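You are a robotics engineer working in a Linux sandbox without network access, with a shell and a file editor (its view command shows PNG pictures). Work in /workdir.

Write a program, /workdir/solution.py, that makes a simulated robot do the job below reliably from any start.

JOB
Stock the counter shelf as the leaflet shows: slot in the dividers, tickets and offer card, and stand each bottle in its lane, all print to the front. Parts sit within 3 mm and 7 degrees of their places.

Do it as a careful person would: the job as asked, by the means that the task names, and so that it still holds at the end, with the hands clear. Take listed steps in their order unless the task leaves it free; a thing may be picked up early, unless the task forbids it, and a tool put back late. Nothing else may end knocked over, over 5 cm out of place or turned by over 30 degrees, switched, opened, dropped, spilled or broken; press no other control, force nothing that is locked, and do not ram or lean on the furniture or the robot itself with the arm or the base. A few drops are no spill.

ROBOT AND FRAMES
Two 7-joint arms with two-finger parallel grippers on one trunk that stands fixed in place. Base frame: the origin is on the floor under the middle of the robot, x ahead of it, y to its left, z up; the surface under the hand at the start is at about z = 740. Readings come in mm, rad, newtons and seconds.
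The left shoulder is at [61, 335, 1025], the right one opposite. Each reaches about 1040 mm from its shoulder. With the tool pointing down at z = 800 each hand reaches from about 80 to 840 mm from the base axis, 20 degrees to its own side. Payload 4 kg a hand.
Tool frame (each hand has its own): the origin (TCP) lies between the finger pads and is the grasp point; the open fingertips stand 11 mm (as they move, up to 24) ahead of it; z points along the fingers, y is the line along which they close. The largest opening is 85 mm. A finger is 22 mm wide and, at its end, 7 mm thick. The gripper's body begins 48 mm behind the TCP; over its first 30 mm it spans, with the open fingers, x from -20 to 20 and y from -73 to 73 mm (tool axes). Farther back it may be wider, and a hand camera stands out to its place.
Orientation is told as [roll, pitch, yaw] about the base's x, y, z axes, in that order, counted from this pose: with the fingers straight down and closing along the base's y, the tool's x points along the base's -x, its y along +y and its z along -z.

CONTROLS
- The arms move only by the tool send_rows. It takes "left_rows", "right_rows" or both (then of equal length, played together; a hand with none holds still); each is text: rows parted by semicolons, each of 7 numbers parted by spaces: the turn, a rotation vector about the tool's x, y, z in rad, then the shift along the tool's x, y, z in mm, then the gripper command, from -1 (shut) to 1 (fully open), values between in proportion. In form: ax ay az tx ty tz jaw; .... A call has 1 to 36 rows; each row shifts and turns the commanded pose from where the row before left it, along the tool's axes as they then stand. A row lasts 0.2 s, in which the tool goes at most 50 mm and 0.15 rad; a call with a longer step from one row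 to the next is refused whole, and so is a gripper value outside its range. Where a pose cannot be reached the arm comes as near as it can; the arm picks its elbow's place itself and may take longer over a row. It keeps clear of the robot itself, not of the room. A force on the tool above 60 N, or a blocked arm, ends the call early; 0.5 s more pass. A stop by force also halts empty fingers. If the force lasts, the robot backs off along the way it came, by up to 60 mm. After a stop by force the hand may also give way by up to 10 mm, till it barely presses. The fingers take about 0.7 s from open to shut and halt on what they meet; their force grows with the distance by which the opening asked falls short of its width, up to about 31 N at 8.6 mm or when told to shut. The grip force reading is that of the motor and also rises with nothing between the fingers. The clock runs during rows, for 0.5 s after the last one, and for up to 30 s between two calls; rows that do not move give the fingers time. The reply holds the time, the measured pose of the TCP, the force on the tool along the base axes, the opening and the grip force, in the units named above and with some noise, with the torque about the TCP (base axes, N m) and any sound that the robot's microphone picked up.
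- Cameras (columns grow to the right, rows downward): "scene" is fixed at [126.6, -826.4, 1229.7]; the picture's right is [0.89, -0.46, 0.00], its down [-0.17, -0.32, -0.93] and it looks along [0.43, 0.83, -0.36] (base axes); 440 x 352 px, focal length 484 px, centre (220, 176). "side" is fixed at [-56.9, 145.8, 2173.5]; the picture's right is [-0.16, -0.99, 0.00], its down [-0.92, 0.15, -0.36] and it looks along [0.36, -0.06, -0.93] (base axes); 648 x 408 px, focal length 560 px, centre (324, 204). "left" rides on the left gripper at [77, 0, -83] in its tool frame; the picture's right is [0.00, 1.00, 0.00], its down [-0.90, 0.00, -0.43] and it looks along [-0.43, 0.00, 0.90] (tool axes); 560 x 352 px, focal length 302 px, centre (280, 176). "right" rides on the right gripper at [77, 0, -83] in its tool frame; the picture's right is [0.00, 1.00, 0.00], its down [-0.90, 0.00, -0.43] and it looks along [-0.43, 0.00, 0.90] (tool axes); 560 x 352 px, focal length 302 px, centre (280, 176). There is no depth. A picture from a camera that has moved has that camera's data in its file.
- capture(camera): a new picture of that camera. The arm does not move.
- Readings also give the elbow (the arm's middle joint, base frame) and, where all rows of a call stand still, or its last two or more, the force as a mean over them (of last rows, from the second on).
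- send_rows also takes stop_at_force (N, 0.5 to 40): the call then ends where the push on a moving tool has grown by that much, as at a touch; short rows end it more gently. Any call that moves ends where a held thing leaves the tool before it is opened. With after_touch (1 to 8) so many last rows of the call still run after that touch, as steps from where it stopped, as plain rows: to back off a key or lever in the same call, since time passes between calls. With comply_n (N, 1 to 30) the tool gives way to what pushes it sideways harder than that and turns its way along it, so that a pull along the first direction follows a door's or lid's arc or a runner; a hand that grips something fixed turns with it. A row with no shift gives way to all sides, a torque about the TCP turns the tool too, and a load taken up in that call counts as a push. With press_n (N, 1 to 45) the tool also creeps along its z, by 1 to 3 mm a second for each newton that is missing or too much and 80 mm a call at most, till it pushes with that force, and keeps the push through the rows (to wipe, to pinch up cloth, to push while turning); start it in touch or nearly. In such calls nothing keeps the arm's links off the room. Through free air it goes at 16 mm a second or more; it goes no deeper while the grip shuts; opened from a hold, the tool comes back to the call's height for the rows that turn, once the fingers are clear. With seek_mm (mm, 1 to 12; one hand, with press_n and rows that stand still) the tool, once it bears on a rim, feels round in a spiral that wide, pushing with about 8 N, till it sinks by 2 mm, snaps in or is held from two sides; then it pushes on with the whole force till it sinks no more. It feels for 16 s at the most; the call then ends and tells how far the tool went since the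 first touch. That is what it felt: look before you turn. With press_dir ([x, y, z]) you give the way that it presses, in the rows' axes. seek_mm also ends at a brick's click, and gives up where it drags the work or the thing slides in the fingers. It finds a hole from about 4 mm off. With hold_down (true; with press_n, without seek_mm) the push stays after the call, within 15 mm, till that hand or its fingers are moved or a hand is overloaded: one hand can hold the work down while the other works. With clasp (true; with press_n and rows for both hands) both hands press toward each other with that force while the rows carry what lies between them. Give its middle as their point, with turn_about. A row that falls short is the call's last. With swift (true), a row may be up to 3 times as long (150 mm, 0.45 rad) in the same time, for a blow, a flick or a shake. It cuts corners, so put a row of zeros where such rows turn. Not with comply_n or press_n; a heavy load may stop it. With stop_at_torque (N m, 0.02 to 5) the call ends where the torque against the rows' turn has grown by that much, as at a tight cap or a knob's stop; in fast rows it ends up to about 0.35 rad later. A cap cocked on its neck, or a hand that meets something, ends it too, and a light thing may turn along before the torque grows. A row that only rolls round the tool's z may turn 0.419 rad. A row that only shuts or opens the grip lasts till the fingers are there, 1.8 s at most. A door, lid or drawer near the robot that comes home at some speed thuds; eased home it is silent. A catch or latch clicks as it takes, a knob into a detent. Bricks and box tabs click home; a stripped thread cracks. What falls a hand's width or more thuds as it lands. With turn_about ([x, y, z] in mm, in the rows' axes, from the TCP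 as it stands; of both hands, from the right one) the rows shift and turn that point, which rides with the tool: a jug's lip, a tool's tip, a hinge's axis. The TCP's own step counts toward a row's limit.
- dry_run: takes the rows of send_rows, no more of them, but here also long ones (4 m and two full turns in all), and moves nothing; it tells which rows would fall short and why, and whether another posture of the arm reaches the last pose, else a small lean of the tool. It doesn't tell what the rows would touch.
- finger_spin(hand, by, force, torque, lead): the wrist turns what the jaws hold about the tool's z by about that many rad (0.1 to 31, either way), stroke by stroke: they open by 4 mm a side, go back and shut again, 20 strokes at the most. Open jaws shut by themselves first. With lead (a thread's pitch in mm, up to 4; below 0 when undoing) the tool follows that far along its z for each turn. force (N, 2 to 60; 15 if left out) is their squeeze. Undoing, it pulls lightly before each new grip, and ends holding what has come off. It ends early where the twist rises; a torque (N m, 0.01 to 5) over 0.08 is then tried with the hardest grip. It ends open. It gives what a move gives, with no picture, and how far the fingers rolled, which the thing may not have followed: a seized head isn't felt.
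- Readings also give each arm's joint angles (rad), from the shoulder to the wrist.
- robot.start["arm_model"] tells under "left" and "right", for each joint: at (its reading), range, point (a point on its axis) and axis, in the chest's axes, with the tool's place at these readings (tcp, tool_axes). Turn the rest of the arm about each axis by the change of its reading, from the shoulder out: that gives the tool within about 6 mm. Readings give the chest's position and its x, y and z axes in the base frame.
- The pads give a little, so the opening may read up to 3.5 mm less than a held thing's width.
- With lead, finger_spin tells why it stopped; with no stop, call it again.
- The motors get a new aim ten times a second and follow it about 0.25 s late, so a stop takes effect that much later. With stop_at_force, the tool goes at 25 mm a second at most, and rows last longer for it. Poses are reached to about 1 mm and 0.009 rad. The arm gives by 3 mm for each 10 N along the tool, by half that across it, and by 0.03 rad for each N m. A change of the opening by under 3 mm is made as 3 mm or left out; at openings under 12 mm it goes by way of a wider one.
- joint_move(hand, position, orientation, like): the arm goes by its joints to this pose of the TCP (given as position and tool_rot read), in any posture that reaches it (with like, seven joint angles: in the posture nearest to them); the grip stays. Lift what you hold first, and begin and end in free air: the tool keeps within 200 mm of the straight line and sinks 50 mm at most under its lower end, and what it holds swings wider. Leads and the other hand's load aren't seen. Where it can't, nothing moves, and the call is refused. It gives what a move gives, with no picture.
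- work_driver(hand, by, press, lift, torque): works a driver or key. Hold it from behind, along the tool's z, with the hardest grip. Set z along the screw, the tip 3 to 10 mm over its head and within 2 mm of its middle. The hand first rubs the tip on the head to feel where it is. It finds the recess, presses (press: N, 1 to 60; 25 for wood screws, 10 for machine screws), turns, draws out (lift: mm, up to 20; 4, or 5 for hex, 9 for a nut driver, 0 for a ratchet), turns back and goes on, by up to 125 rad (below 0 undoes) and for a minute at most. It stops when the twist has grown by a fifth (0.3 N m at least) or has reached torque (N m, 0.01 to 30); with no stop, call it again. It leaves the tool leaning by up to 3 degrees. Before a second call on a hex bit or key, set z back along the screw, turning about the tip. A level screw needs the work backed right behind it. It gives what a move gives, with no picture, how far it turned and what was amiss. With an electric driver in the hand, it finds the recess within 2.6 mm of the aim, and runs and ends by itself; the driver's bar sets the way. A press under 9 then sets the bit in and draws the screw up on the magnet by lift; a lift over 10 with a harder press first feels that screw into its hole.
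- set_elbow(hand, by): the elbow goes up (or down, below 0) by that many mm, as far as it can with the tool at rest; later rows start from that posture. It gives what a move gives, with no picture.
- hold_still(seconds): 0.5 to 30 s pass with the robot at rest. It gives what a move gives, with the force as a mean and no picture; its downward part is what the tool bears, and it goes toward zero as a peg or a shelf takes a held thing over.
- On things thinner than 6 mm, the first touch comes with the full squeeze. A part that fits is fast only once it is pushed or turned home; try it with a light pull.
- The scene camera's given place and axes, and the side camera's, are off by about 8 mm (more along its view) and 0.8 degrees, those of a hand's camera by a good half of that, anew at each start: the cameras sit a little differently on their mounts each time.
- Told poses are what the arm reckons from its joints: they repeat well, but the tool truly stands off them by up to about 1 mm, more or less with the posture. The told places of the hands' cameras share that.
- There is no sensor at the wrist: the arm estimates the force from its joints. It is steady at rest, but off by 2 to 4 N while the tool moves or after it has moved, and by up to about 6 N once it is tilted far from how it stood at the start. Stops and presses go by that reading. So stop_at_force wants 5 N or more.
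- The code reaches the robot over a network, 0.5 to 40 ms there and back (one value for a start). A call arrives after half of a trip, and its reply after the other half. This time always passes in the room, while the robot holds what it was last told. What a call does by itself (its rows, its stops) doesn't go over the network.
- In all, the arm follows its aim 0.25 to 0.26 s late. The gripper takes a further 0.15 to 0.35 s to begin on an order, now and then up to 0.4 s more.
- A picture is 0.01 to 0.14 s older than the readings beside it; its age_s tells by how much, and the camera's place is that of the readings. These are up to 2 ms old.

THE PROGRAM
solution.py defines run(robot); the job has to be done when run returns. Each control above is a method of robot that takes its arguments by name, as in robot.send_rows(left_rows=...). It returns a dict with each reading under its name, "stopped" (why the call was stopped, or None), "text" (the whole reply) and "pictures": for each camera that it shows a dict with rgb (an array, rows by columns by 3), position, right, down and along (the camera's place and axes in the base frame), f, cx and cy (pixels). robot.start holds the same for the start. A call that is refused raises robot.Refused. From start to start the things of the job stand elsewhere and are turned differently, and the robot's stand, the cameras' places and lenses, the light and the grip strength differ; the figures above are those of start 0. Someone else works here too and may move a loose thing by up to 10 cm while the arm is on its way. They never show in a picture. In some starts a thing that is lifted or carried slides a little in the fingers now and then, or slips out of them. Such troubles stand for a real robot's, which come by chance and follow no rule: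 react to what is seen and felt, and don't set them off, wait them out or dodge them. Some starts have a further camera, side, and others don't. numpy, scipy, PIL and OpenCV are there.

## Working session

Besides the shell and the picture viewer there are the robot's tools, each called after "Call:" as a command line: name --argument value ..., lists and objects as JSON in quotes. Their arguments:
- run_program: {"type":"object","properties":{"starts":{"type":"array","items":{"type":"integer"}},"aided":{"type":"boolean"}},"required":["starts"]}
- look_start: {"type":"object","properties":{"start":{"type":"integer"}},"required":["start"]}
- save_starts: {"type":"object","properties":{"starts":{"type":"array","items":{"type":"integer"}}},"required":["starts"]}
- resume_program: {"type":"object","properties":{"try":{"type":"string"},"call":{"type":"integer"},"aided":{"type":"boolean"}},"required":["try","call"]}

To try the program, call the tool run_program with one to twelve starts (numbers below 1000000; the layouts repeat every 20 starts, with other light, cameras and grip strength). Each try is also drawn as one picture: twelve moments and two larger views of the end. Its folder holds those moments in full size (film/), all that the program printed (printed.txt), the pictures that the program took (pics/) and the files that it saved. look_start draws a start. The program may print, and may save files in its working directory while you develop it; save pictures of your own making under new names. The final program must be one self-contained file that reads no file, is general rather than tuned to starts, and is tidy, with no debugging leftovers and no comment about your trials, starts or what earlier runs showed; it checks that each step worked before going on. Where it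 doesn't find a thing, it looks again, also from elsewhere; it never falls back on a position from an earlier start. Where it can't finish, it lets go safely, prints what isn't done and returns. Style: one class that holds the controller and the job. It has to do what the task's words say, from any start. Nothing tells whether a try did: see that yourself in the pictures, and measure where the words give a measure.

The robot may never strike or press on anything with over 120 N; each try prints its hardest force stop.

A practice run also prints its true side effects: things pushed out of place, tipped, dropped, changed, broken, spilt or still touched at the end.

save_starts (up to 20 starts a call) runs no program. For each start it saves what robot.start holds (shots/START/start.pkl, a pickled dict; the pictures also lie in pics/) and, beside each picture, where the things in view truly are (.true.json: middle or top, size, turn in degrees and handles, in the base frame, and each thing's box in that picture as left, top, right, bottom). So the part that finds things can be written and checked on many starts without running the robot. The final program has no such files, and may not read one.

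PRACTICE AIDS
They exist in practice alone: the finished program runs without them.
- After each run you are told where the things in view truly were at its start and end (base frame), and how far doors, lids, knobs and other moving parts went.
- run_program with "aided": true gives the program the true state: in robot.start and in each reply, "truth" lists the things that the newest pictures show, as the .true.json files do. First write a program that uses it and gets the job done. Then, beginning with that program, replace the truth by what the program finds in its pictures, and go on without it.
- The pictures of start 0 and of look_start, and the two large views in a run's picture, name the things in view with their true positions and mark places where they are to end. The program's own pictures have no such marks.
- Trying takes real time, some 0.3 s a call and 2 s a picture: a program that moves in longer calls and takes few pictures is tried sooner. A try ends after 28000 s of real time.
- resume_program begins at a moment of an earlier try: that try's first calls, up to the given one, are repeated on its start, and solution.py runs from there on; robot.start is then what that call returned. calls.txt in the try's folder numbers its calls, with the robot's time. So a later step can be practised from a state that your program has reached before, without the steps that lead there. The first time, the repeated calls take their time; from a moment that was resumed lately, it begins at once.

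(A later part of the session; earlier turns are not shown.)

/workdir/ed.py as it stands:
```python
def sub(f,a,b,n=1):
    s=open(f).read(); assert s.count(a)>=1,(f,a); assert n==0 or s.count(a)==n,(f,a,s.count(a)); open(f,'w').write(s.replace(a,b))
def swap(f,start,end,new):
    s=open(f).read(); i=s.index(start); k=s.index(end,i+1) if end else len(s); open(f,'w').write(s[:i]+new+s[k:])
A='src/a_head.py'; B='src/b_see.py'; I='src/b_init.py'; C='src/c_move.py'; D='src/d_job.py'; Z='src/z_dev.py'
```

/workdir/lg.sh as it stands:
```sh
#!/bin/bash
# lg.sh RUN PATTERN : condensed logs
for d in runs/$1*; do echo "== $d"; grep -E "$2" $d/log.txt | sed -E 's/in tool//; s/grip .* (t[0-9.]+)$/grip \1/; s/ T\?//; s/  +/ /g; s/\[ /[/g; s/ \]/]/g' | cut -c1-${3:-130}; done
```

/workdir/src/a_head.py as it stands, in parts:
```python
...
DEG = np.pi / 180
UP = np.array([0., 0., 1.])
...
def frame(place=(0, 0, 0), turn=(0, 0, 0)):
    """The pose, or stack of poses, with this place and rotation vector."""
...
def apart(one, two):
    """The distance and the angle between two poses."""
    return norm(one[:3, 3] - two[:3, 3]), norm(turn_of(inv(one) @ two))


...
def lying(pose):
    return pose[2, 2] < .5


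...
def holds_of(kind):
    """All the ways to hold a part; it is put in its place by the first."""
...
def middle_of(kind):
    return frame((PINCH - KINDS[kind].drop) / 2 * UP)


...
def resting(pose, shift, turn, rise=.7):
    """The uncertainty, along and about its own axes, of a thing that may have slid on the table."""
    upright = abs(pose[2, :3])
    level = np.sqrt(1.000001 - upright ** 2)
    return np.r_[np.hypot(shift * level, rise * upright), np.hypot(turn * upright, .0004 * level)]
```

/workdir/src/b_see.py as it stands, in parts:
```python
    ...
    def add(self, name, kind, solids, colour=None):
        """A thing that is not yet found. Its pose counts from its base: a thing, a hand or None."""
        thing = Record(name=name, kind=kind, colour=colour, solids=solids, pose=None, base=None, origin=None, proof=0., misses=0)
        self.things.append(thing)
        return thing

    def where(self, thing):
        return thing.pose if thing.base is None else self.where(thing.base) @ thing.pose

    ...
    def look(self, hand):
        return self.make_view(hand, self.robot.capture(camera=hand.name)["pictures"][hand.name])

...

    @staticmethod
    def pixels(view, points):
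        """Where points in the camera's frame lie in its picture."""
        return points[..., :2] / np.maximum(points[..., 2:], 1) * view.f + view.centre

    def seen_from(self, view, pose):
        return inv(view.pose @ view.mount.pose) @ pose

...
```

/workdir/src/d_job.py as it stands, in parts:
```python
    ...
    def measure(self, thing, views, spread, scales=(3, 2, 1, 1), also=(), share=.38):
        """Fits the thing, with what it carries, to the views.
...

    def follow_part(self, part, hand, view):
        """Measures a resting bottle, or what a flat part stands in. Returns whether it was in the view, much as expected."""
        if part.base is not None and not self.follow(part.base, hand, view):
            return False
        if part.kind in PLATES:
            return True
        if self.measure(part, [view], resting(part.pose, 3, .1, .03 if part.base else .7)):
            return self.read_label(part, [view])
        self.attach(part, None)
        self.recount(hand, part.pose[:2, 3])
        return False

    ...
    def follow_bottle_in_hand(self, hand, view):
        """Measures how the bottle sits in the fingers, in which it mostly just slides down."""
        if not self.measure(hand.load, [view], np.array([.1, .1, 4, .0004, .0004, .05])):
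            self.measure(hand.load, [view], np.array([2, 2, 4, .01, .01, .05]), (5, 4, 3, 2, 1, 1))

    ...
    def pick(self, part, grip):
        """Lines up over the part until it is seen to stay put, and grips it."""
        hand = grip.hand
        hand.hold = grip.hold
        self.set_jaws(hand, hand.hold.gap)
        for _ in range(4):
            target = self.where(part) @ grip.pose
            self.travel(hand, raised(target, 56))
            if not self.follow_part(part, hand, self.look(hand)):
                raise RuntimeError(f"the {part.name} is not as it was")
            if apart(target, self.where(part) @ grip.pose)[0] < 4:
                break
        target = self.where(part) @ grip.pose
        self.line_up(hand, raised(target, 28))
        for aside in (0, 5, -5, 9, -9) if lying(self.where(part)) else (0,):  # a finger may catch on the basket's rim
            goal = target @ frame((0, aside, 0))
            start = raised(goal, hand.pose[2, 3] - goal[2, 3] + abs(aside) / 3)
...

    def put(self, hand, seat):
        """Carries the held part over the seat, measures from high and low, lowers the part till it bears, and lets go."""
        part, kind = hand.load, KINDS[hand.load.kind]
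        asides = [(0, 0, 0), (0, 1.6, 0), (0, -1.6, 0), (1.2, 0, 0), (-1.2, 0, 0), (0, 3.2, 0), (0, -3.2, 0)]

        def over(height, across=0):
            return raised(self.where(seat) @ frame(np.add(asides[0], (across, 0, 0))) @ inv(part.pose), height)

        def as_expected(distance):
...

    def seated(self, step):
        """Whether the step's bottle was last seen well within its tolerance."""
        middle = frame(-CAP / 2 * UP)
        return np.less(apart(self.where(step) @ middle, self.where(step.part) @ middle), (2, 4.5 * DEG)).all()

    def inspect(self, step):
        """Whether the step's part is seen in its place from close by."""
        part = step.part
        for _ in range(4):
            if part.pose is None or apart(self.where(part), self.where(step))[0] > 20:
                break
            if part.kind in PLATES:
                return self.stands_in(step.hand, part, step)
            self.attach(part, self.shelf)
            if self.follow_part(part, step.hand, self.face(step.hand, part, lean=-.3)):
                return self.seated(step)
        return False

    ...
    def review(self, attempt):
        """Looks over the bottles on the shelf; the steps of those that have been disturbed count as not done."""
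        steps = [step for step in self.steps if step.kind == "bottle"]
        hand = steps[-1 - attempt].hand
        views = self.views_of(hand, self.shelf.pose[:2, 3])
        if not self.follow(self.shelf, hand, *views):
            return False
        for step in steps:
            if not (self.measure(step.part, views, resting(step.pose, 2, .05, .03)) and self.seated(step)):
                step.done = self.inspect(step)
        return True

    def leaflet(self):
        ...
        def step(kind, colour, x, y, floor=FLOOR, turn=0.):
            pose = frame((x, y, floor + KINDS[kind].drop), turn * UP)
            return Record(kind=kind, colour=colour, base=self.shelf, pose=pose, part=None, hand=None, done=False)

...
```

```bash
cd /workdir && cat > /tmp/e.py <<'EOF'
from ed import *
sub(D,'''    def follow_part(self, part, hand, view):
        """Measures a resting bottle, or what a flat part stands in. Returns whether it was in the view, much as expected."""''','''    def follow_part(self, part, hand, view, turn=.1):
        """Measures a resting bottle, or what a flat part stands in. Returns whether it was in the view, much as expected."""''')
sub(D,'''        if self.measure(part, [view], resting(part.pose, 3, .1, .03 if part.base else .7)):''','''        if any(self.measure(part, [view], resting(part.pose, 3, doubt, .03 if part.base else .7)) for doubt in sorted({turn, .1})):''')
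sub(D,'''            if not self.follow_part(part, hand, self.look(hand)):''','''            # From above, the turn of a standing bottle shows less well than it is known.
            if not self.follow_part(part, hand, self.look(hand), .1 if lying(self.where(part)) else .004):''')
sub(D,'''        if not self.measure(hand.load, [view], np.array([.1, .1, 4, .0004, .0004, .05])):''','''        turn = .002 if hand.hold is holds_of("bottle")[0] else .05
        if not self.measure(hand.load, [view], np.array([.1, .1, 4, .0004, .0004, turn])):''')
swap(D,'    def seated(self','    def inspect(','''    def offset(self, step):
        """The middle of the step's part as it was last seen, counted from where it belongs."""
        return inv(self.where(step) @ middle_of(step.kind)) @ self.where(step.part) @ middle_of(step.kind)

    def seated(self, step, latitude):
        return np.less(apart(self.offset(step), np.eye(4)), np.multiply((1.8, 3.3 * DEG), 1 + latitude)).all()

''')
sub(D,'''                return self.seated(step)
''','''                step.errors.append(self.offset(step)[:3, 3].clip(-3, 3) * (1, 1, 0) - self.bias(step))
                return self.seated(step, .08 * min(len(step.errors), 4))
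''')
sub(D,'and self.seated(step)):','and self.seated(step, .3)):')
sub(D,'part=None, hand=None, done=False)','part=None, hand=None, done=False, errors=[])')
sub(D,'''    def put(self, hand, seat):''','''    @staticmethod
    def bias(seat):
        """How far to aim off the seat, to make up for where parts have come to stand in it before."""
        errors = getattr(seat, "errors", [])
        return -sum(errors, 0 * UP) / (len(errors) + .6)

    def put(self, hand, seat):''')
sub(D,'frame(np.add(asides[0], (across, 0, 0)))','frame(self.bias(seat) + asides[0] + (across, 0, 0))')
EOF
PYTHONPATH=. python /tmp/e.py; n=$(grep -n "lost its" runs/031_start57/log.txt | tail -1 | cut -d: -f1); tail -n +$((n-8)) runs/031_start57/log.txt | grep -E "PICK|stopped|SOUND|look#|PRINT|red bottle 9" | sed -E 's/  +/ /g; s/\[ /[/g; s/^ *[0-9]+ //; s/stopped in (row [0-9]+)[^[]*/\1/' | cut -c1-110 | head -12; echo;  ./lg.sh 031_start56 "LOCATE|TOUCH|TAKEN|EXAM|HANDED|PRINT|SOUND|PICK red bottle 8|left the" 120 | sed -E 's/stopped in (row [0-9]+)[^[]*/\1/' | head -28 | tail -22
```

```text
c233 PICK ticket 0 green left 0.00 [268.4 18.1 778. ] y1.8 t0.0 grip [0. 0. 10.] y90.0 t0.0
c236 look#41 left [267.5 19.2 843.3] y91.6 t0.1 w 14.8 q567 [0.5 0.7 0. ] model -0.2 s0.01
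c245 stopped: row 5[0.0, 14.8] [[269.0, 18.6, 882.1]]
c245 PRINT Setback: the left hand has lost its part
c251 look#42 left [229. 16.8 951.3] y1.6 t0.2 w 14.8 q567 [0.3 1. 1.7] model -1.8 s0.11
c251 PICK ticket 0 green left 0.00 [268.7 18.2 778. ] y1.8 t0.5 grip [0. 0. 10.] y90.0 t0.0
c254 look#43 left [268.3 17.6 843.6] y92.1 t0.7 w 14.8 q567 [0.3 0.7 0.3] model -0.2 s0.00
c265 look#44 left [420.7 155.6 966.2] y82.9 t0.3 w 2.0 q567 [0.1 1.1 1.1] model -1.0 s0.00
c270 look#45 left [420.8 155.1 835.2] y82.9 t0.2 w 2.0 q567 [0.2 0.7 1. ] model -0.9 s0.00
c275 stopped: row 10[2.0, 14.8] [[418.8, 154.6, 788.6]]
c280 look#46 left [314.2 167.9 952.8] y-6.8 t17.2 w 14.8 q567 [0.2 0.7 2.4] model -2.0 s0.27
c280 PICK ticket 4 yellow left 0.00 [346. -19.4 778.1] y1.8 t0.0 grip [0. 0. 10.] y90.0 t0.0

 500 c251 EXAMINE left 55.9 True [0.6 -3.7 -0.5] [1.3 -2.1 0.2] Terr [1. -0.1 1.2] -0 tt161 #43
 555 c269 HANDED right 1.9 [0. -11.2 17.5] y-90.0 t15.0
 583 c281 EXAMINE right 1.9 True [0. 0.7 0.4] [-0.4 -0. -0.] Terr [1.1 0.7 -0.2] -0 tt51 #45
 812 c417 stopped: row 6[0.0, 14.8] [[684.1, 364.
 812 c417 PRINT Setback: the left hand has lost its part
1363 c738 PICK red bottle 8 red left 0.21 [521.3 428.9 760.9] y88.0 t90.0 grip t70.0
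1421 c764 PICK red bottle 8 red left 0.41 [519.3 369.2 882.9] y-100.0 t0.0 grip t22.5
1436 c778 stopped: row 5[0.0, 39.9] [[523.0, 374.
1436 c778 PRINT Setback: the left hand has lost its part
1462 c793 PICK red bottle 8 red left 0.09 [514.7 369.4 882.8] y-106.9 t0.1 grip t22.5
1518 c823 PICK red bottle 8 red right 0.14 [621.5 -34.8 887.2] y3.1 t0.0 grip t22.5
1703 c935 PRINT Setback: the red bottle 8 does not go into its place
1725 c943 EXAMINE right 25.1 True [-0.1 0.4 -2.8] [0.3 0.4 1.] #131
1906 c1052 PRINT Setback: the red bottle 8 does not go into its place
1918 c1058 PRINT Setback: the red bottle 8 is not seen in the right hand
1936 c1068 PRINT Setback: the red bottle 8 is not seen in the right hand
1966 c1080 PRINT Setback: the red bottle 8 is not seen in the right hand
1998 c1092 PRINT Setback: the red bottle 8 is not seen in the right hand
2018 c1102 PRINT Setback: the red bottle 8 is not seen in the right hand
2049 c1114 PRINT Setback: the red bottle 8 is not seen in the right hand
2078 c1125 PRINT Setback: the red bottle 8 is not seen in the right hand
2108 c1136 PRINT Setback: the red bottle 8 is not seen in the right hand
```

```bash
cd /workdir && ls && wc -l src/[a-d]*.py src/z_dev.py && cat build.py ed.py r.sh lg.sh l.sh
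```

```text
base.py
build.py
cr.py
dev.py
e1.py
e2.py
e3.py
e4.py
ed.py
fitbottle.py
fitrack.py
fitshelf.py
kin.py
l.sh
lg.sh
mkstate.py
mont.py
pics
r.sh
rp.py
runs
sfm.py
shots
solution.py
src
src_old008
src_old011
src_old013
src_old015
src_old020
src_old029
src_old031
st.py
start0
sv.py
t1.py
t10.py
t11.py
t12.py
t13.py
t14.py
t15.py
t16.py
t17.py
t18.py
t19.py
t2.py
t20.py
t21.py
t22.py
t23.py
t24.py
t25.py
t26.py
t27.py
t3.py
t30.py
t31.py
t4.py
t5.py
t6.py
t7.py
t8.py
t9.py
tmp
truth.py
vis.py
  343 src/a_head.py
   21 src/b_init.py
  248 src/b_see.py
  270 src/c_move.py
  638 src/d_job.py
  100 src/z_dev.py
 1620 total
import sys
parts=['a_head','b_init','b_see','c_move','d_job']+([] if 'final' in sys.argv else ['z_dev'])
s=''.join(open(f'src/{p}.py').read() for p in parts)
for a in sys.argv[1:]:
    if a!='final': s+=open(f'src/x_{a}.py').read()
open('solution.py','w').write(s)
compile(s,'solution.py','exec')
def sub(f,a,b,n=1):
    s=open(f).read(); assert s.count(a)>=1,(f,a); assert n==0 or s.count(a)==n,(f,a,s.count(a)); open(f,'w').write(s.replace(a,b))
def swap(f,start,end,new):
    s=open(f).read(); i=s.index(start); k=s.index(end,i+1) if end else len(s); open(f,'w').write(s[:i]+new+s[k:])
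A='src/a_head.py'; B='src/b_see.py'; I='src/b_init.py'; C='src/c_move.py'; D='src/d_job.py'; Z='src/z_dev.py'
#!/bin/bash
./lg.sh ${1:-$(ls runs | tail -1 | cut -c1-3)} "DROP|LOCATE|TOUCH|TAKEN|EXAM|HANDED|PRINT|left the|END|INSPECT|FINAL|rror|SOUND$2" ${3:-135}
#!/bin/bash
# lg.sh RUN PATTERN : condensed logs
for d in runs/$1*; do echo "== $d"; grep -E "$2" $d/log.txt | sed -E 's/in tool//; s/grip .* (t[0-9.]+)$/grip \1/; s/ T\?//; s/  +/ /g; s/\[ /[/g; s/ \]/]/g' | cut -c1-${3:-130}; done
#!/bin/bash
# l.sh RUN_START FROM_CALL TO_CALL [EXCLUDE] [width]
awk -v a=$2 -v b=$3 '{c=substr($2,2)+0; if(c>=a&&c<=b)print}' runs/$1/log.txt | grep -vE "${4:-look#|search}" | sed -E 's/  +/ /g; s/\[ /[/g; s/ \]/]/g; s/stopped: stopped in (row [0-9]+).{0,20}: the (force|held)[^[]*/stop \1 \2 /; s/ T\?//; s/^ *[0-9]+ //' | cut -c1-${5:-115}
```

```bash
cd /workdir && cat src/a_head.py src/b_init.py
```

```text
"""Stocks the counter shelf: dividers, tickets, two rows of bottles and the offer card.

Every thing is a model of coloured convex solids. It is found in the hand cameras' pictures by
its colours and measured by its edges: before it is gripped, in the hand, and in its place.
Lengths are in mm, angles in rad and poses are 4 x 4 matrices. A thing's own x points to its
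back, y to its left as seen from the front, and z up; a part's origin is where it is gripped.
"""
from contextlib import suppress
from functools import cache
from itertools import chain, islice, product
from types import SimpleNamespace as Record

import cv2
import numpy as np
from numpy.linalg import inv, norm
from scipy.linalg import eigvalsh
from scipy.ndimage import gaussian_filter1d, map_coordinates
from scipy.optimize import linear_sum_assignment
from scipy.spatial import ConvexHull
from scipy.spatial.transform import Rotation

DEG = np.pi / 180
UP = np.array([0., 0., 1.])
TABLE = 740.
SIDES = {"left": 1, "right": -1}
DOWN = np.diag([-1., 1., -1., 1.])
UPPER_ARM, FOREARM, WRIST = 420.8, 314.4, 309.5
POSTURE = [-.8, .2, -.2, 1.5, 0., 1.5, 2.]
CAMERA, SIGHT = np.array([77., 0., -83.]), np.array([-.429, 0., .903])

# Colours of faces that look up, in a picture balanced on the table top.
TOP, SLATE, WHITE, GREY, BLACK = (190, 180, 160), (84, 93, 105), (230, 228, 222), (150, 150, 148), (35, 35, 35)
WOOD, GROOVE, CLEAR, LABEL, LIME = (122, 100, 76), (70, 57, 42), (200, 209, 213), (195, 207, 210), (195, 200, 60)
# Body, cap and label band of each product; its ticket has the body's colour.
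PRODUCTS = {"blue": ((50, 78, 142), (222, 162, 52), (55, 60, 85)),
            "green": ((54, 128, 65), WHITE, (62, 78, 45)),
            "yellow": ((200, 167, 38), (64, 134, 94), (122, 96, 55)),
            "red": ((205, 82, 52), WHITE, (58, 85, 93))}

# The leaflet's plan, from left to right, and the shelf's measures.
LANES = ("blue", "green", "yellow", "red", "red")
PITCH, ROW, FLOOR, RAIL, POST, POST_TOP = 68.2, 20.6, 8., -66.1, 66.26, 174.
# Thickness, width and height of the flat parts, and their slots (x, y) in the rack.
PLATES = {"divider": (3.15, 84.3, 56.), "ticket": (2.4, 55.5, 39.6), "card": (2.2, 94.5, 78.)}
SLOTS = {"divider": ((-38.1, 139.2), (0, 139.2), (-38.1, 37.2), (0, 37.2)),
         "ticket": ((-38.1, -65), (0, -65), (-38.1, -145.1), (0, -145.1), (38.1, -105)),
         "card": ((38.1, 88.3),)}
# Half width, distances from the top edge and colour of their printed panels; how far under that edge they are gripped.
PANELS = {"divider": (), "ticket": ((25.2, 2.5, 21.5, (205, 203, 198)),),
          "card": ((43.5, 3, 21.5, (75, 145, 65)), (37.5, 37, 62, (205, 195, 200)))}
PINCH = 10.
# Height, half depth and half width of the bottle's body; the heights of its waist and cap, and the cap's radius.
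PROFILE = np.array([(0, 14.8, 26), (3, 16.4, 27.8), (25, 16.3, 27.7), (65, 15.6, 26.3), (100, 16.7, 27.3),
                    (112, 15.8, 25.9), (120, 15.3, 23.8), (124.5, 14.6, 19), (128, 12.6, 13.5)])
WAIST, CAP, CAP_RADIUS = 65., 139., 12.8
# For each kind of part: how far its underside lies below its origin, how far over its place it is lined up,
# how deep it then goes between walls, and how early it may bear.
KINDS = {"divider": Record(drop=46, hover=54, depth=42, slack=14),
         "ticket": Record(drop=29.6, hover=48, depth=11, slack=4),
         "card": Record(drop=68, hover=36, depth=13, slack=4),
         "bottle": Record(drop=CAP, hover=68, depth=56, slack=9)}
# The uncertainty of a part that may lie in any way.
ANYHOW = np.array([4, 4, 4, .15, .15, .15])


def frame(place=(0, 0, 0), turn=(0, 0, 0)):
    """The pose, or stack of poses, with this place and rotation vector."""
    place, turn = np.broadcast_arrays(np.asarray(place, float), np.asarray(turn, float))
    pose = np.zeros(place.shape[:-1] + (4, 4))
    pose[..., :3, :3] = Rotation.from_rotvec(turn.reshape(-1, 3).copy()).as_matrix().reshape(place.shape + (3,))
    pose[..., :3, 3], pose[..., 3, 3] = place, 1
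    return pose


def apply(pose, points):
    return points @ np.swapaxes(pose[..., :3, :3], -1, -2) + pose[..., None, :3, 3]


def turn_of(pose):
    return Rotation.from_matrix(pose[:3, :3]).as_rotvec()


def yaw_of(pose):
    return np.arctan2(-pose[0, 1], pose[1, 1])


def unit(vectors):
    return vectors / (norm(vectors, axis=-1, keepdims=True) + 1e-9)


def raised(pose, by):
    return frame(by * UP) @ pose


def apart(one, two):
    """The distance and the angle between two poses."""
    return norm(one[:3, 3] - two[:3, 3]), norm(turn_of(inv(one) @ two))


def between(start, end, step, long_way=False):
    """Poses along a straight line, slow at both ends, that turn about the vertical and tilt on the way."""
    quaternion = Rotation.from_matrix(end[:3, :3] @ start[:3, :3].T).as_quat(canonical=True)
    spin = 2 * np.arctan2(*quaternion[2:])
    tilt = turn_of(frame(turn=-spin * UP) @ end @ inv(start))
    if long_way and abs(spin) > 1e-3:
        spin -= 2 * np.pi * np.sign(spin)
    shift = end[:3, 3] - start[:3, 3]
    count = int(np.ceil(1.5 * max(norm(shift), 320 * np.hypot(spin, norm(tilt))) / step + 1e-6))
    progress = np.arange(1, count + 1)[:, None] / count
    progress = progress ** 2 * (3 - 2 * progress)
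    poses = frame(turn=progress * spin * UP) @ frame(turn=progress * tilt) @ start
    poses[:, :3, 3] = start[:3, 3] + progress * shift
    return poses


def solid(points, colour):
    """The convex hull of the points: its planes, and its edges with the two faces beside each."""
    points = np.array(points, float)
    hull = ConvexHull(points)
    planes, face = np.unique(hull.equations.round(5), axis=0, return_inverse=True)
    face = face.ravel()
    edges = np.array([(*np.delete(corners, k), face[i], face[other]) for i, corners in enumerate(hull.simplices)
                      for k, other in enumerate(hull.neighbors[i]) if face[i] < face[other]])
    sharp = (planes[edges[:, 2], :3] * planes[edges[:, 3], :3]).sum(1) < .6
    return Record(points=points, planes=planes, edges=edges[:, :2], faces=edges[:, 2:], sharp=sharp, colour=colour,
                  triangles=points[hull.simplices], normals=hull.equations[:, :3])


def box(xs, ys, zs, colour):
    return solid(list(product(xs, ys, zs)), colour)


def holder(x, y, heights, width, length, mouth, inner):
    """A white holder with a slot along y; the measures are half measures."""
    along, slot = (y - length, y + length), (x - 1.28, x + 1.28)
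    solids = [box(slot, (y - inner, y + inner), (heights[0], heights[0] + 2), BLACK)]
    for side in (-1, 1):
        solids += [box((x + side * mouth, x + side * width), along, heights, WHITE),
                   box((x + side * 1.28, x + side * mouth), along, (heights[0], heights[1] - 1.2), GREY),
                   box(slot, (y + side * inner, y + side * length), heights, WHITE)]
    return solids


def shelf_solids():
    solids = [box((-73.8, 73.8), (-172.8, 172.8), (0, FLOOR), SLATE),
              box((-46.3, -42.65), (-169.15, 169.15), (FLOOR, 25.7), SLATE),
              box((42.65, 46.3), (-169.15, 169.15), (FLOOR, 49.7), SLATE),
              box((62.8, 69.8), (-11.8, 11.8), (FLOOR, 156.8), SLATE),
              *holder(POST, 0, (156.8, POST_TOP), 5.6, 52.4, 2.9, 48.6)]
    for lane in range(-2, 3):
        solids += holder(RAIL, lane * PITCH, (FLOOR, 18.7), 4.46, 32, 2.53, 30.1)
    for side in (-1, 1):
        solids.append(box((-46.3, 46.3), (side * 169.15, side * 172.8), (FLOOR, 49.7), SLATE))
        for y in (np.arange(4) - 1.5) * PITCH:
            rib = y + side * 2.9, y + side * 4.5
            solids += [box((-42.65, -38.15), rib, (FLOOR, 25.9), SLATE), box((38.15, 42.65), rib, (FLOOR, 39.8), SLATE)]
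    return solids


def rack_solids():
    solids = [box((-54.3, 50.2), (-191.2, 191.2), (0, FLOOR), WOOD)]
    for kind, width, length, top in (("divider", 5.2, 46.6, 20.5), ("ticket", 4.4, 32.5, 20.5), ("card", 4.4, 52.1, 31.5)):
        for x, y in SLOTS[kind]:
            along, slot = (y - length, y + length), PLATES[kind][0] / 2 + 1.4
            solids += [box((x + side * slot, x + side * width), along, (FLOOR, top), WOOD) for side in (-1, 1)]
            solids.append(box((x - slot, x + slot), along, (FLOOR, top - 1.5), GROOVE))
    return solids


def plate_solids(kind, colour):
    """A divider with its round corners, or a ticket or card with the panels printed on its front."""
    thickness, width, height = PLATES[kind]
    radius = 4 if kind == "divider" else 0
    bends = {(radius * (1 - np.cos(a)), radius * (1 - np.sin(a))) for a in (0, np.pi / 4, np.pi / 2)}
    solids = [solid([(x * thickness / 2, y * (width / 2 - dy), PINCH - height / 2 + z * (height / 2 - dz))
                     for x, y, z in product((-1, 1), repeat=3) for dy, dz in bends], colour)]
    return solids + [box((-thickness / 2 - .15, 0), (-half, half), (PINCH - bottom, PINCH - top), ink)
                     for half, top, bottom, ink in PANELS[kind]]


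def bottle_solids(body, cap, band):
    """The two halves of the waisted body, the cap, the plain back label and the banded front label."""
    def rings(heights, angles, swell=0.):
        depth, width = (np.interp(heights, PROFILE[:, 0], PROFILE[:, k]) + swell for k in (1, 2))
        x, y = (np.sign(wave) * abs(wave) ** .73 for wave in (np.cos(angles), np.sin(angles)))
        return [(d * a, w * b, z - CAP) for z, d, w in zip(heights, depth, width) for a, b in zip(x, y)]

    around, label = (np.arange(24) + .5) * 15 * DEG, np.linspace(-53, 53, 9) * DEG
    return [solid(rings(PROFILE[:4, 0], around), body), solid(rings(PROFILE[3:, 0], around), body),
            solid([(CAP_RADIUS * np.cos(a), CAP_RADIUS * np.sin(a), z) for a in around for z in (-11, 11.2)], cap),
            solid(rings((24.5, 65), label, .3), WHITE), solid(rings((65, 97.9), label, .3), WHITE),
            *(solid(rings(heights, label + np.pi, .3), colour)
              for heights, colour in (((24.5, 35.4), band), ((35.4, 80.4), LABEL), ((80.4, 97.9), band)))]


def fingertip(opening):
    """How far the fingertips stand ahead of the TCP."""
    return np.sqrt(57.15 ** 2 - (opening / 2 - 4.9) ** 2) - 32


@cache
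def hand_solids(opening):
    """The gripper with its camera, in the tool's frame."""
    half, tip = opening / 2, fingertip(opening)
    solids = [box((-38, 38), (-45, 45), (-78, -WRIST), BLACK), box((40, 104), (-25, 25), (-70, -125), BLACK)]
    for side, (width, section) in product((-1, 1), (
            (11, ((half, tip), (half + 7.5, tip), (half, tip - 38), (half + 14, tip - 38))),
            (14, ((half, tip - 36), (half + 15, tip - 34), (half + 32, tip - 46), (half + 32, tip - 60), (half, tip - 60))),
            (20, ((half - 2, tip - 48), (half + 16, tip - 48), (half + 31, tip - 62), (half / 3 + 58, -80), (5, -80))))):
        solids.append(solid([(x, side * y, z) for x in (-width, width) for y, z in section], BLACK))
    return solids


def skin(solids, spacing):
    """Points all over the solids' surfaces, for collision checks."""
    points = []
    for a, b, c in np.concatenate([part.triangles for part in solids]):
        count = int(max(norm(b - a), norm(c - a), norm(c - b)) / spacing) + 1
        i, k = np.triu_indices(count + 1)
        points.append(a + (np.outer(i, b - a) + np.outer(count - k, c - a)) / count)
    points = np.concatenate([part.points for part in solids] + points)
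    return points[np.unique((points * 1.4 / spacing).round(), axis=0, return_index=True)[1]]


@cache
def hand_skin(opening):
    solids = hand_solids(opening)
    return np.concatenate([skin(solids[:2], 22), skin(solids[2:], 9)])


def outside(solids, points, margin):
    """Whether all points are this far from the solids."""
    return all(((points @ part.planes[:, :3].T + part.planes[:, 3]).max(-1) > margin).all() for part in solids)


def vertices(thing):
    return np.concatenate([part.points for part in thing.solids])


def lying(pose):
    return pose[2, 2] < .5


def make_hold(gap, width, poses, costs, shut=0.):
    """A way to hold a part: the opening before the grip, the one in it and the one asked for, and
    the tool's poses in the part's frame, each with a cost. The poses are given at the fingertips."""
    return Record(gap=gap, least=max(width - 5, shut + .8), most=width + 1.5, shut=shut, costs=costs,
                  poses=poses @ frame(-fingertip(width) * UP))


def upright_hold(gap, width, turns, leans, reaches=(9.5,), level=None):
    """Grips at a part's top, or else at this level, that turn about its z and lean from it by so many degrees.

    The hand's camera rides on top of a tool that leans forward.
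    """
    turn, lean, reach = np.array(list(product(turns, leans, reaches))).T * [[DEG], [DEG], [1]]
    levels, costs = 8 * np.cos(lean) + 11 * abs(np.sin(lean)) - reach, lean ** 2 + .25 * np.sin(turn) ** 2 + (reach.max() - reach) / 50
    if level is not None:
        levels, costs = np.full(len(lean), level), np.cos(lean) ** 2 / 2
    poses = frame(np.outer(levels, UP), np.outer(turn, UP)) @ frame(turn=np.outer(lean, (0, 1, 0))) @ DOWN @ frame(8 * UP)
    return make_hold(gap, width, poses, costs)


def plate_hold(kind, axis, play):
    """Grips from all round that close across a flat part's thickness (axis 0), width (1) or height (2)."""
    half, span = np.array(PLATES[kind]) / 2, PLATES[kind][axis]
    spots = [np.linspace(4 - half[k], half[k] - 4, 11) if k not in (0, axis) else (0,) for k in range(3)]
    leans, skews, reaches = ((60, 75, 90, 105, 120), (-16, -8, 0, 8, 16), (1, 6)) if axis else (range(0, 180, 15), (0,), (0,))
    grid = np.array(list(product(*spots, np.add.outer(leans, (0, 180)).ravel() * DEG, np.array(skews) * DEG, (0, np.pi), reaches)))
    spot, (lean, skew, roll, reach) = grid[:, :3], grid[:, 3:].T
    poses = (frame(spot, np.pi / 2 * np.cross((0, 1, 0), np.eye(3)[axis])) @ frame(turn=np.outer(lean, (0, 1, 0)))
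             @ frame(turn=np.outer(skew, (1, 0, 0))) @ frame(np.outer(reach + half[axis] * abs(skew), UP), np.outer(roll, UP)))
    if axis:
        costs = .4 + norm(spot / half, axis=1) ** 2 / 2 + 2 * np.cos(lean) ** 2 + 8 * skew ** 2 - reach / 25
        return make_hold(span + play, span, middle_of(kind) @ poses, costs + 1 / (1 + play), span - 5)
    depth = ((half + spot * np.sign(poses[:, :3, 2])) / (abs(poses[:, :3, 2]) + 1e-6)).min(1)
    costs = ((depth - 18) / 16) ** 2 + (((spot / half) * poses[:, :3, 0]).sum(1)) ** 2 / 2
    keep = (depth > 7) & (depth < 28)
    return make_hold(round(span + play), span, middle_of(kind) @ poses[keep], costs[keep])


@cache
def holds_of(kind):
    """All the ways to hold a part; it is put in its place by the first."""
    if kind in PLATES:
        return [plate_hold(kind, axis, min(play, 85 - PLATES[kind][axis]))
                for axis, play in ((0, 12), (1, 9), (1, 2), (2, 9), (2, 2)) if PLATES[kind][axis] < 85]
    leans = (-110, -90, -70, -45, 45, 70, 80, 90, 110)
    return [upright_hold(40, 2 * CAP_RADIUS, range(0, 360, 15), np.arange(-1, 6) * 11.25),
            upright_hold(63, 53.2, (0, 180), leans, level=WAIST - CAP), upright_hold(44, 32, (90, 270), leans, level=WAIST - CAP)]


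@cache
def usual_hold(kind, flat):
    """The way to take a part from where it is kept, standing or flat."""
    if kind in PLATES:
        return upright_hold(15, PLATES[kind][0], (90, 270), np.arange(-1, 4) * 11.25, (22, 15, 9.5))
    return upright_hold(63, 53.2, (0, 180), (-45, 70, 80, 90), level=WAIST - CAP) if flat else holds_of(kind)[0]


def middle_of(kind):
    return frame((PINCH - KINDS[kind].drop) / 2 * UP)


def flips(kind):
    """The turns after which a part has the same outline."""
    turns = np.pi * np.array([0 * UP, UP, (1, 0, 0), (0, 1, 0)])[:4 if kind in PLATES else 2]
    return middle_of(kind) @ frame(turn=turns) @ inv(middle_of(kind))


def surface_spots(solids, count, rng):
    """Points on the open surface with their normals and colours; small patches get more than their share."""
    spots = []
    for part in solids:
        a, b, c = part.triangles.transpose(1, 0, 2)
        area = norm(np.cross(b - a, c - a), axis=1) / 2
        chosen = rng.choice(len(area), int(area.sum() / 8) + 1, p=area / area.sum())
        points = np.einsum("nk,nkd->nd", rng.dirichlet((1, 1, 1), len(chosen)), part.triangles[chosen])
        spots.append(np.c_[points, part.normals[chosen], np.tile(part.colour, (len(chosen), 1))])
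    spots = np.concatenate(spots)
    for part, out in product(solids, (.1, 4)):
        spots = spots[((spots[:, :3] + out * spots[:, 3:6]) @ part.planes[:, :3].T + part.planes[:, 3]).max(1) > 0]
    spots = spots[spots[:, 5] > -.5]
    _, group, sizes = np.unique(spots[:, 6:], axis=0, return_inverse=True, return_counts=True)
    share = sizes[group.ravel()] ** -.5
    return spots[rng.choice(len(spots), count, p=share / share.sum())]


def likeness(rgb, colour, latitude=0.):
    """From 0 to 1: how much each pixel looks like this colour, in light or in shade. Latitude allows for more of both."""
    total = rgb.sum(-1, keepdims=True) + 15
    tint = (np.array(colour, np.float32) + 5) / (sum(colour) + 15)
    off = (((rgb + 5) / total - tint) ** 2).sum(-1) / (.03 + (.2 + latitude / 3) * norm(tint - 1 / 3)) ** 2
    return np.exp(-.5 * (off + (np.maximum(abs(np.log(total[..., 0] / (.8 * sum(colour) + 15))) - latitude, 0) / .35) ** 2))


def resting(pose, shift, turn, rise=.7):
    """The uncertainty, along and about its own axes, of a thing that may have slid on the table."""
    upright = abs(pose[2, :3])
    level = np.sqrt(1.000001 - upright ** 2)
    return np.r_[np.hypot(shift * level, rise * upright), np.hypot(turn * upright, .0004 * level)]


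class Stocker:
    """Sees, plans and moves. A RuntimeError is a setback, after which the step is tried anew; a TimeoutError ends the job."""

    def __init__(self, robot):
        self.robot, self.rng, self.table = robot, np.random.default_rng(0), TABLE
        self.hands = [Record(name=name, side=side, base=None, load=None, hold=None, jaw=1., parked=False, gain=np.float32(1),
                             mount=Record(pose=np.eye(4)), shoulder=np.array(robot.start["chest position"]) + (60, 335 * side, 0))
                      for name, side in SIDES.items()]
        self.read(robot.start)
        self.things, self.lost_at, self.false_alarms = [], np.array([500., 0.]), 0
        self.shelf = self.add("shelf", "shelf", shelf_solids())
        self.rack = self.add("rack", "rack", rack_solids())
        for kind, slots in SLOTS.items():
            for number, slot in enumerate(slots):
                part = self.add(f"{kind} {number}", kind, plate_solids(kind, LIME if kind == "card" else CLEAR))
                part.base, part.pose = self.rack, frame((*slot, FLOOR + KINDS[kind].drop))
                part.home = Record(base=part.base, pose=part.pose)
        for number, colour in enumerate(LANES * 2):
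            self.add(f"{colour} bottle {number}", "bottle", bottle_solids(*PRODUCTS[colour]), colour)
        self.steps = self.leaflet()
```

```bash
cd /workdir && cat src/b_see.py
```

```text
    # ---------------------------------------------------------------- models and pictures

    def add(self, name, kind, solids, colour=None):
        """A thing that is not yet found. Its pose counts from its base: a thing, a hand or None."""
        thing = Record(name=name, kind=kind, colour=colour, solids=solids, pose=None, base=None, origin=None, proof=0., misses=0)
        self.things.append(thing)
        return thing

    def where(self, thing):
        return thing.pose if thing.base is None else self.where(thing.base) @ thing.pose

    def attach(self, thing, base):
        pose = self.where(thing)
        thing.base, thing.pose = base, pose if base is None else inv(self.where(base)) @ pose

    def lose(self, part):
        self.lost_at = self.where(part)[:2, 3]
        part.base = part.pose = None

    def found(self):
        return [thing for thing in self.things if thing.pose is not None and (thing.base is None or thing.base.pose is not None)]

    def carried(self, thing):
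        return [other for other in self.things if other.base is thing and other.pose is not None]

    def look(self, hand):
        return self.make_view(hand, self.robot.capture(camera=hand.name)["pictures"][hand.name])

    def make_view(self, hand, picture):
        pose = np.eye(4)
        pose[:3, :3] = Rotation.from_matrix(np.array([picture[k] for k in ("right", "down", "along")]).T).as_matrix()
        pose[:3, 3] = picture["position"]
        view = Record(pose=pose, mount=hand.mount, f=picture["f"], centre=np.array([picture["cx"], picture["cy"]]) - .5,
                      rgb=np.asarray(picture["rgb"], np.float32) * hand.gain)
        view.nearness = view.usual = np.zeros(view.rgb.shape[:2], np.float32)
        view.hidden = self.cover(view, hand_solids(round(hand.opening)), hand.pose, 9)
        return view

    @staticmethod
    def pixels(view, points):
        """Where points in the camera's frame lie in its picture."""
        return points[..., :2] / np.maximum(points[..., 2:], 1) * view.f + view.centre

    def seen_from(self, view, pose):
        return inv(view.pose @ view.mount.pose) @ pose

    def cover(self, view, solids, pose, margin=1):
        """The mask of the pixels that these solids cover."""
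        mask = np.zeros(view.rgb.shape[:2], np.uint8)
        for part in solids:
            points = apply(self.seen_from(view, pose), part.points)
            if points[:, 2].mean() > 20:
                cv2.fillConvexPoly(mask, cv2.convexHull(self.pixels(view, points).round().astype(np.int32)), 1)
        return cv2.dilate(mask, np.ones((margin, margin), np.uint8)) > 0

    def trace(self, view, pixels):
        """Inverse depth (0 for none) and colour of the models at bundles of pixels, shaped (n, k, 2)."""
        flat = ((pixels - view.centre) / view.f).astype(np.float32)
        rays, low, high = np.dstack([flat, np.ones_like(flat[..., 0])]), flat.min(1), flat.max(1)
        nearness, colour = np.zeros(rays.shape[:2]), np.zeros(rays.shape)
        for thing in self.found():
            pose, up = self.seen_from(view, self.where(thing)), self.where(thing)[2, :3]
            for part in thing.solids:
                corners = apply(pose, part.points)
                corners = corners[:, :2] / np.maximum(corners[:, 2:], 1)
                near = np.flatnonzero(((high > corners.min(0)) & (low < corners.max(0))).all(1))
                planes = part.planes @ inv(pose) if len(near) else np.zeros((0, 4))
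                front = planes[:, 3] > 0
                if not front.any():
                    continue
                slopes = (-planes[:, :3] / planes[:, 3:]).astype(np.float32)
                entries = rays[near] @ slopes[front].T
                entry = entries.min(2)
                i, k = np.nonzero(entry > np.maximum(nearness[near], (rays[near] @ slopes[~front].T).max(2)))
                light = .6 + .4 * np.maximum(part.planes[front, :3] @ up, 0)
                nearness[near[i], k] = entry[i, k]
                colour[near[i], k] = light[entries[i, k].argmin(1), None] * part.colour
        return nearness, colour

    def colours_at(self, view, thing, points):
        """The picture's colours at those of the thing's surface points that can be seen."""
        points = apply(self.seen_from(view, self.where(thing)), np.array(points, float))
        pixels = self.pixels(view, points)
        keep = (abs(pixels - view.centre) < view.centre - 1).all(1)
        keep &= self.trace(view, pixels[:, None])[0][:, 0] * (points[:, 2] - 1.5) < 1
        cells = tuple(pixels[keep].round().astype(int).T[::-1])
        return view.rgb[cells][~view.hidden[cells]]

    # ---------------------------------------------------------------- finding things by colour

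    def explain(self, view, sought):
        """Notes how near the known things are at each pixel, and how much it looks like them, the table or the floor.

        Returns a blurred map of where the sought colour stands out from all these.
        """
        rows, columns = view.hidden.shape
        nearness, colour = self.trace(view, np.mgrid[:columns, :rows].T.reshape(-1, np.gcd(columns, 16), 2))
        shades, like = colour.sum(2).round().reshape(rows, columns), np.float32(likeness(view.rgb, sought, .3))
        view.nearness = cv2.erode(np.float32(nearness).reshape(rows, columns), None)
        view.usual = 8 * cv2.blur(like ** 2 * (shades == 0), (151, 151)) ** 2 * (shades == 0)
        for shade in np.unique(shades):
            seen = view.rgb[shades == shade]
            view.usual[shades == shade] += likeness(seen, np.divide(np.median(seen, axis=0) if shade else TOP, .8))
        return cv2.blur(like ** 2 / (like + view.usual + 1e-6), (21, 21))

    def search(self, thing, views, guesses, spread):
        """Distinct poses near the guesses where the colours of the thing and its parts fit best, and their scores."""
        spots = np.float32(surface_spots(thing.solids + [solid(apply(other.pose, part.points), part.colour)
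                                                         for other in self.carried(thing) for part in other.solids], 300, self.rng))
        colours, group = np.unique(spots[:, 6:], axis=0, return_inverse=True)
        members, maps, tumbled = np.eye(len(colours), dtype=np.float32)[group.ravel()], [], spread is ANYHOW
        for view in views:
            hidden = view.hidden.copy()
            for other in self.found():
                if other is not thing and other.kind == "bottle":
                    hidden |= self.cover(view, other.solids, self.where(other))
            rgb = cv2.GaussianBlur(view.rgb, (0, 0), .8)
            layers = np.float32([likeness(rgb, colour, .3 * tumbled) for colour in colours])
            layers = [*(layers ** 2 / (layers + view.usual + 1e-6)), np.where(hidden, 1, view.nearness)]
            maps.append(np.pad(layers, ((0, 0), (1, 1), (1, 1)), constant_values=1))

        def score(poses, count):
            """A resting thing has to show each of its colours; a tumbled one has to fill its outline in each view."""
            total, seen, filled = 0, 0, np.minimum(apply(poses, spots[:24, :3])[..., 2].min(1) + 4 - self.table, 0) / 10
            for view, layers in zip(views, maps):
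                relative = np.float32(self.seen_from(view, poses))
                points = apply(relative, spots[:count, :3])
                depth = np.maximum(points[..., 2], 10)
                facing = -(spots[:count, 3:6] @ relative[:, :3, :3].transpose(0, 2, 1) * points).sum(2) / depth
                column, row = np.clip(self.pixels(view, points) + 1.5, 0, np.array(layers.shape[:0:-1]) - 1).astype(int).T
                areas = np.maximum(facing, 0) * (layers[-1, row.T, column.T] * (depth - 3) < 1)
                values, shown = layers[group.ravel()[:count], row.T, column.T], areas > .25
                gain = ((values - .25) * areas).mean(1)
                filled += gain / np.sqrt(abs(gain) + .02)
                total, seen = total + values * shown @ members[:count], seen + shown @ members[:count]
            return filled if tumbled else (seen * np.log((.03 + total / (seen + 1e-6)) / .22)).sum(1) / count

        def distinct(poses, scores, count):
            probes, left, kept = apply(poses, spots[:12, :3]), scores.copy(), []
            while len(kept) < count and left.max() > -np.inf:
                kept.append(left.argmax())
                left[norm(probes - probes[kept[-1]], axis=2).max(1) < 2 * spread[:3].max()] = -np.inf
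            return poses[kept], scores[kept]

        scores = np.concatenate([score(guesses[k:k + 10000], 24) for k in range(0, len(guesses), 10000)])
        poses = guesses[np.argsort(-scores)[:2000]]
        poses, scores = distinct(poses, score(poses, 120), 24)
        rounds = 24 if tumbled else 7
        for size, count in zip(np.geomspace(1.1, .18, rounds), np.geomspace(20, 6, rounds)):
            steps = self.rng.normal(size=(len(poses), 24, 6)) * spread * size
            steps[:, 0] = 0
            trials = poses[:, None] @ frame(steps[..., :3], steps[..., 3:])
            scores = score(trials.reshape(-1, 4, 4), 300).reshape(len(poses), -1)
            poses, scores = distinct(trials[np.arange(len(poses)), scores.argmax(1)], scores.max(1), count)
        return poses, scores

    # ---------------------------------------------------------------- measuring things by their edges

    def outline(self, view, thing, margin):
        """Points on the thing's visible edges in the camera's frame, and the edges' normals in the picture."""
        pose = self.seen_from(view, self.where(thing))
        ends = []
        for part in thing.solids:
            one, two = (part.planes @ inv(pose)[:, 3] > 0)[part.faces.T]
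            ends.append(part.points[part.edges[(one != two) | (one & two & part.sharp)]])
        ends = apply(pose, np.concatenate(ends))
        lengths = norm(np.diff(ends[..., :2] / np.maximum(ends[..., 2:], 80), axis=1)[:, 0], axis=1) * view.f
        marks = np.arange(1, lengths.sum(), max(3, lengths.sum() / 2500))
        k = np.searchsorted(lengths.cumsum(), marks)
        along = ends[k, 1] - ends[k, 0]
        points = ends[k, 1] - along * ((lengths.cumsum()[k] - marks) / lengths[k])[:, None]
        pixels = self.pixels(view, points)
        normals = unit(self.pixels(view, points + .01 * along) - pixels)[:, ::-1] * (1, -1)
        keep = (points[:, 2] > 30) & (abs(pixels - view.centre) < view.centre - margin).all(1)
        keep[keep] = ~view.hidden[tuple(pixels[keep].round().astype(int).T[::-1])]
        keep[keep] = self.trace(view, pixels[keep, None])[0][:, 0] * (points[keep, 2] - .6) < 1
        return points[keep], normals[keep]

    def match(self, view, thing, scale):
        """Slides the colour profile that is expected across each edge over the picture, up to 3 * scale pixels.

        Returns the edge points, their normals, the shifts that fit best and their weights.
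        """
        points, normals = self.outline(view, thing, 4 * scale + 2)
        if len(points) == 0:
            return points, normals, np.zeros(0), np.zeros(0)
        across = self.pixels(view, points)[:, None] + normals[:, None] * (np.arange(28) - 13.5)[:, None] * scale / 2
        rgb = cv2.GaussianBlur(view.rgb, (0, 0), .6 * scale) if scale > 1 else view.rgb
        beside = normals[:, None, ::-1] * (scale, -scale)
        seen = np.mean([cv2.remap(rgb, np.float32(across + k * beside), None, cv2.INTER_CUBIC, borderMode=cv2.BORDER_REPLICATE)
                        for k in (-1, 0, 1)], axis=0)
        nearness, expected = self.trace(view, across[:, 6:-6])
        behind = np.repeat(np.stack([seen[:, 2:6].mean(1), seen[:, -6:-2].mean(1)], 1), 8, axis=1)
        expected = np.where(nearness[..., None] > 0, expected, behind)
        # A vivid colour is told by its hue, as its brightness depends much on the light.
        own = np.where(nearness[:, 7:8] > nearness[:, 8:9], expected[:, 7], expected[:, 8])
        muting = np.eye(3) - np.einsum("n,ni,nk->nik", .85 * (np.ptp(own, axis=1) > 88), unit(own), unit(own))
        seen, expected = seen @ muting, expected @ muting
        telling = (abs(expected[:, 7] - expected[:, 8]).max(1) > 18) & (nearness[:, 7:9].max(1) > 0)
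        wanted = gaussian_filter1d(np.diff(expected[telling], axis=1), 1.6, axis=1)
        slopes = gaussian_filter1d(np.diff(seen[telling], axis=1), .75, axis=1)
        windows = np.lib.stride_tricks.sliding_window_view(slopes, 15, axis=1)
        focus = np.exp(-.5 * (np.arange(-7, 8) / 4.4) ** 2)
        power = np.einsum("nkc,k->n", wanted ** 2, focus)[:, None]
        contrast = np.einsum("nsck,k->ns", windows ** 2, focus)
        fits = np.einsum("nsck,nkc,k->ns", windows, wanted, focus) / np.sqrt(power * (contrast + .05 * power + 6))
        rows, best = np.arange(len(fits)), fits[:, 1:-1].argmax(1) + 1
        before, peak, after = (fits[rows, best + k] for k in (-1, 0, 1))
        shifts = (best - 6 + .5 * (before - after) / np.minimum(before - 2 * peak + after, -1e-3)) * scale / 2
        weights = np.clip((peak - .55) / .35, 0, 1) * (peak >= np.maximum(before, after))
        return points[telling], normals[telling], shifts, weights

    def fit(self, views, things, free, scales=(3, 2, 1, 1)):
        """Adjusts the free poses (of things, views or camera mounts, each with its uncertainty) to the edges.

        Returns, for each view, how many edge points are met and how many were looked for, and the share that is met
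        of those edges that tell where the first free pose is, in the direction between its x and y where this is least.
        """
        stiffness = np.concatenate([spread for _, spread in free]) ** -2.
        moved = np.zeros(len(stiffness))
        for scale in scales:
            found = []
            for (number, view), thing in product(enumerate(views), things):
                points, normals, shifts, weights = self.match(view, thing, scale)
                pulls = np.c_[normals, -(normals * points[:, :2]).sum(1) / points[:, 2]] * view.f / points[:, 2:]
                slopes = np.zeros((len(points), len(free), 6))
                for k, (block, _) in enumerate(free):
                    if block is view or block is view.mount:
                        slopes[:, k] = -np.c_[pulls, np.cross(points, pulls)]
                    elif block is thing or block is thing.base:
                        back = inv(self.seen_from(view, self.where(block)))
                        turned = pulls @ back[:3, :3].T
                        slopes[:, k] = np.c_[turned, np.cross(apply(back, points), turned)]
                found.append((slopes.reshape(len(points), len(moved)), shifts, weights, np.full(len(points), number)))
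            slopes, shifts, weights, numbers = map(np.concatenate, zip(*found))
            step = np.zeros(len(moved))
            for width in (3, 2, 1.5, 1, .7, .5, .5):
                trust = weights / (1 + ((slopes @ step - shifts) / (width * scale)) ** 2) / scale ** 2
                step = np.linalg.solve(slopes.T * trust @ slopes + np.diag(stiffness),
                                       slopes.T @ (trust * shifts) - stiffness * moved)
            moved += step
            for (block, _), change in zip(free, step.reshape(-1, 6)):
                block.pose = block.pose @ frame(change[:3], change[3:])
        met = (weights > 0) & (abs(slopes @ step - shifts) < 1)
        own, known = slopes[:, :2], np.diag(4 * stiffness[:2])
        backing = eigvalsh(own.T * met @ own + known, own.T @ own + known)[0]
        return np.bincount(numbers, met, len(views)), np.bincount(numbers, minlength=len(views)), backing
```

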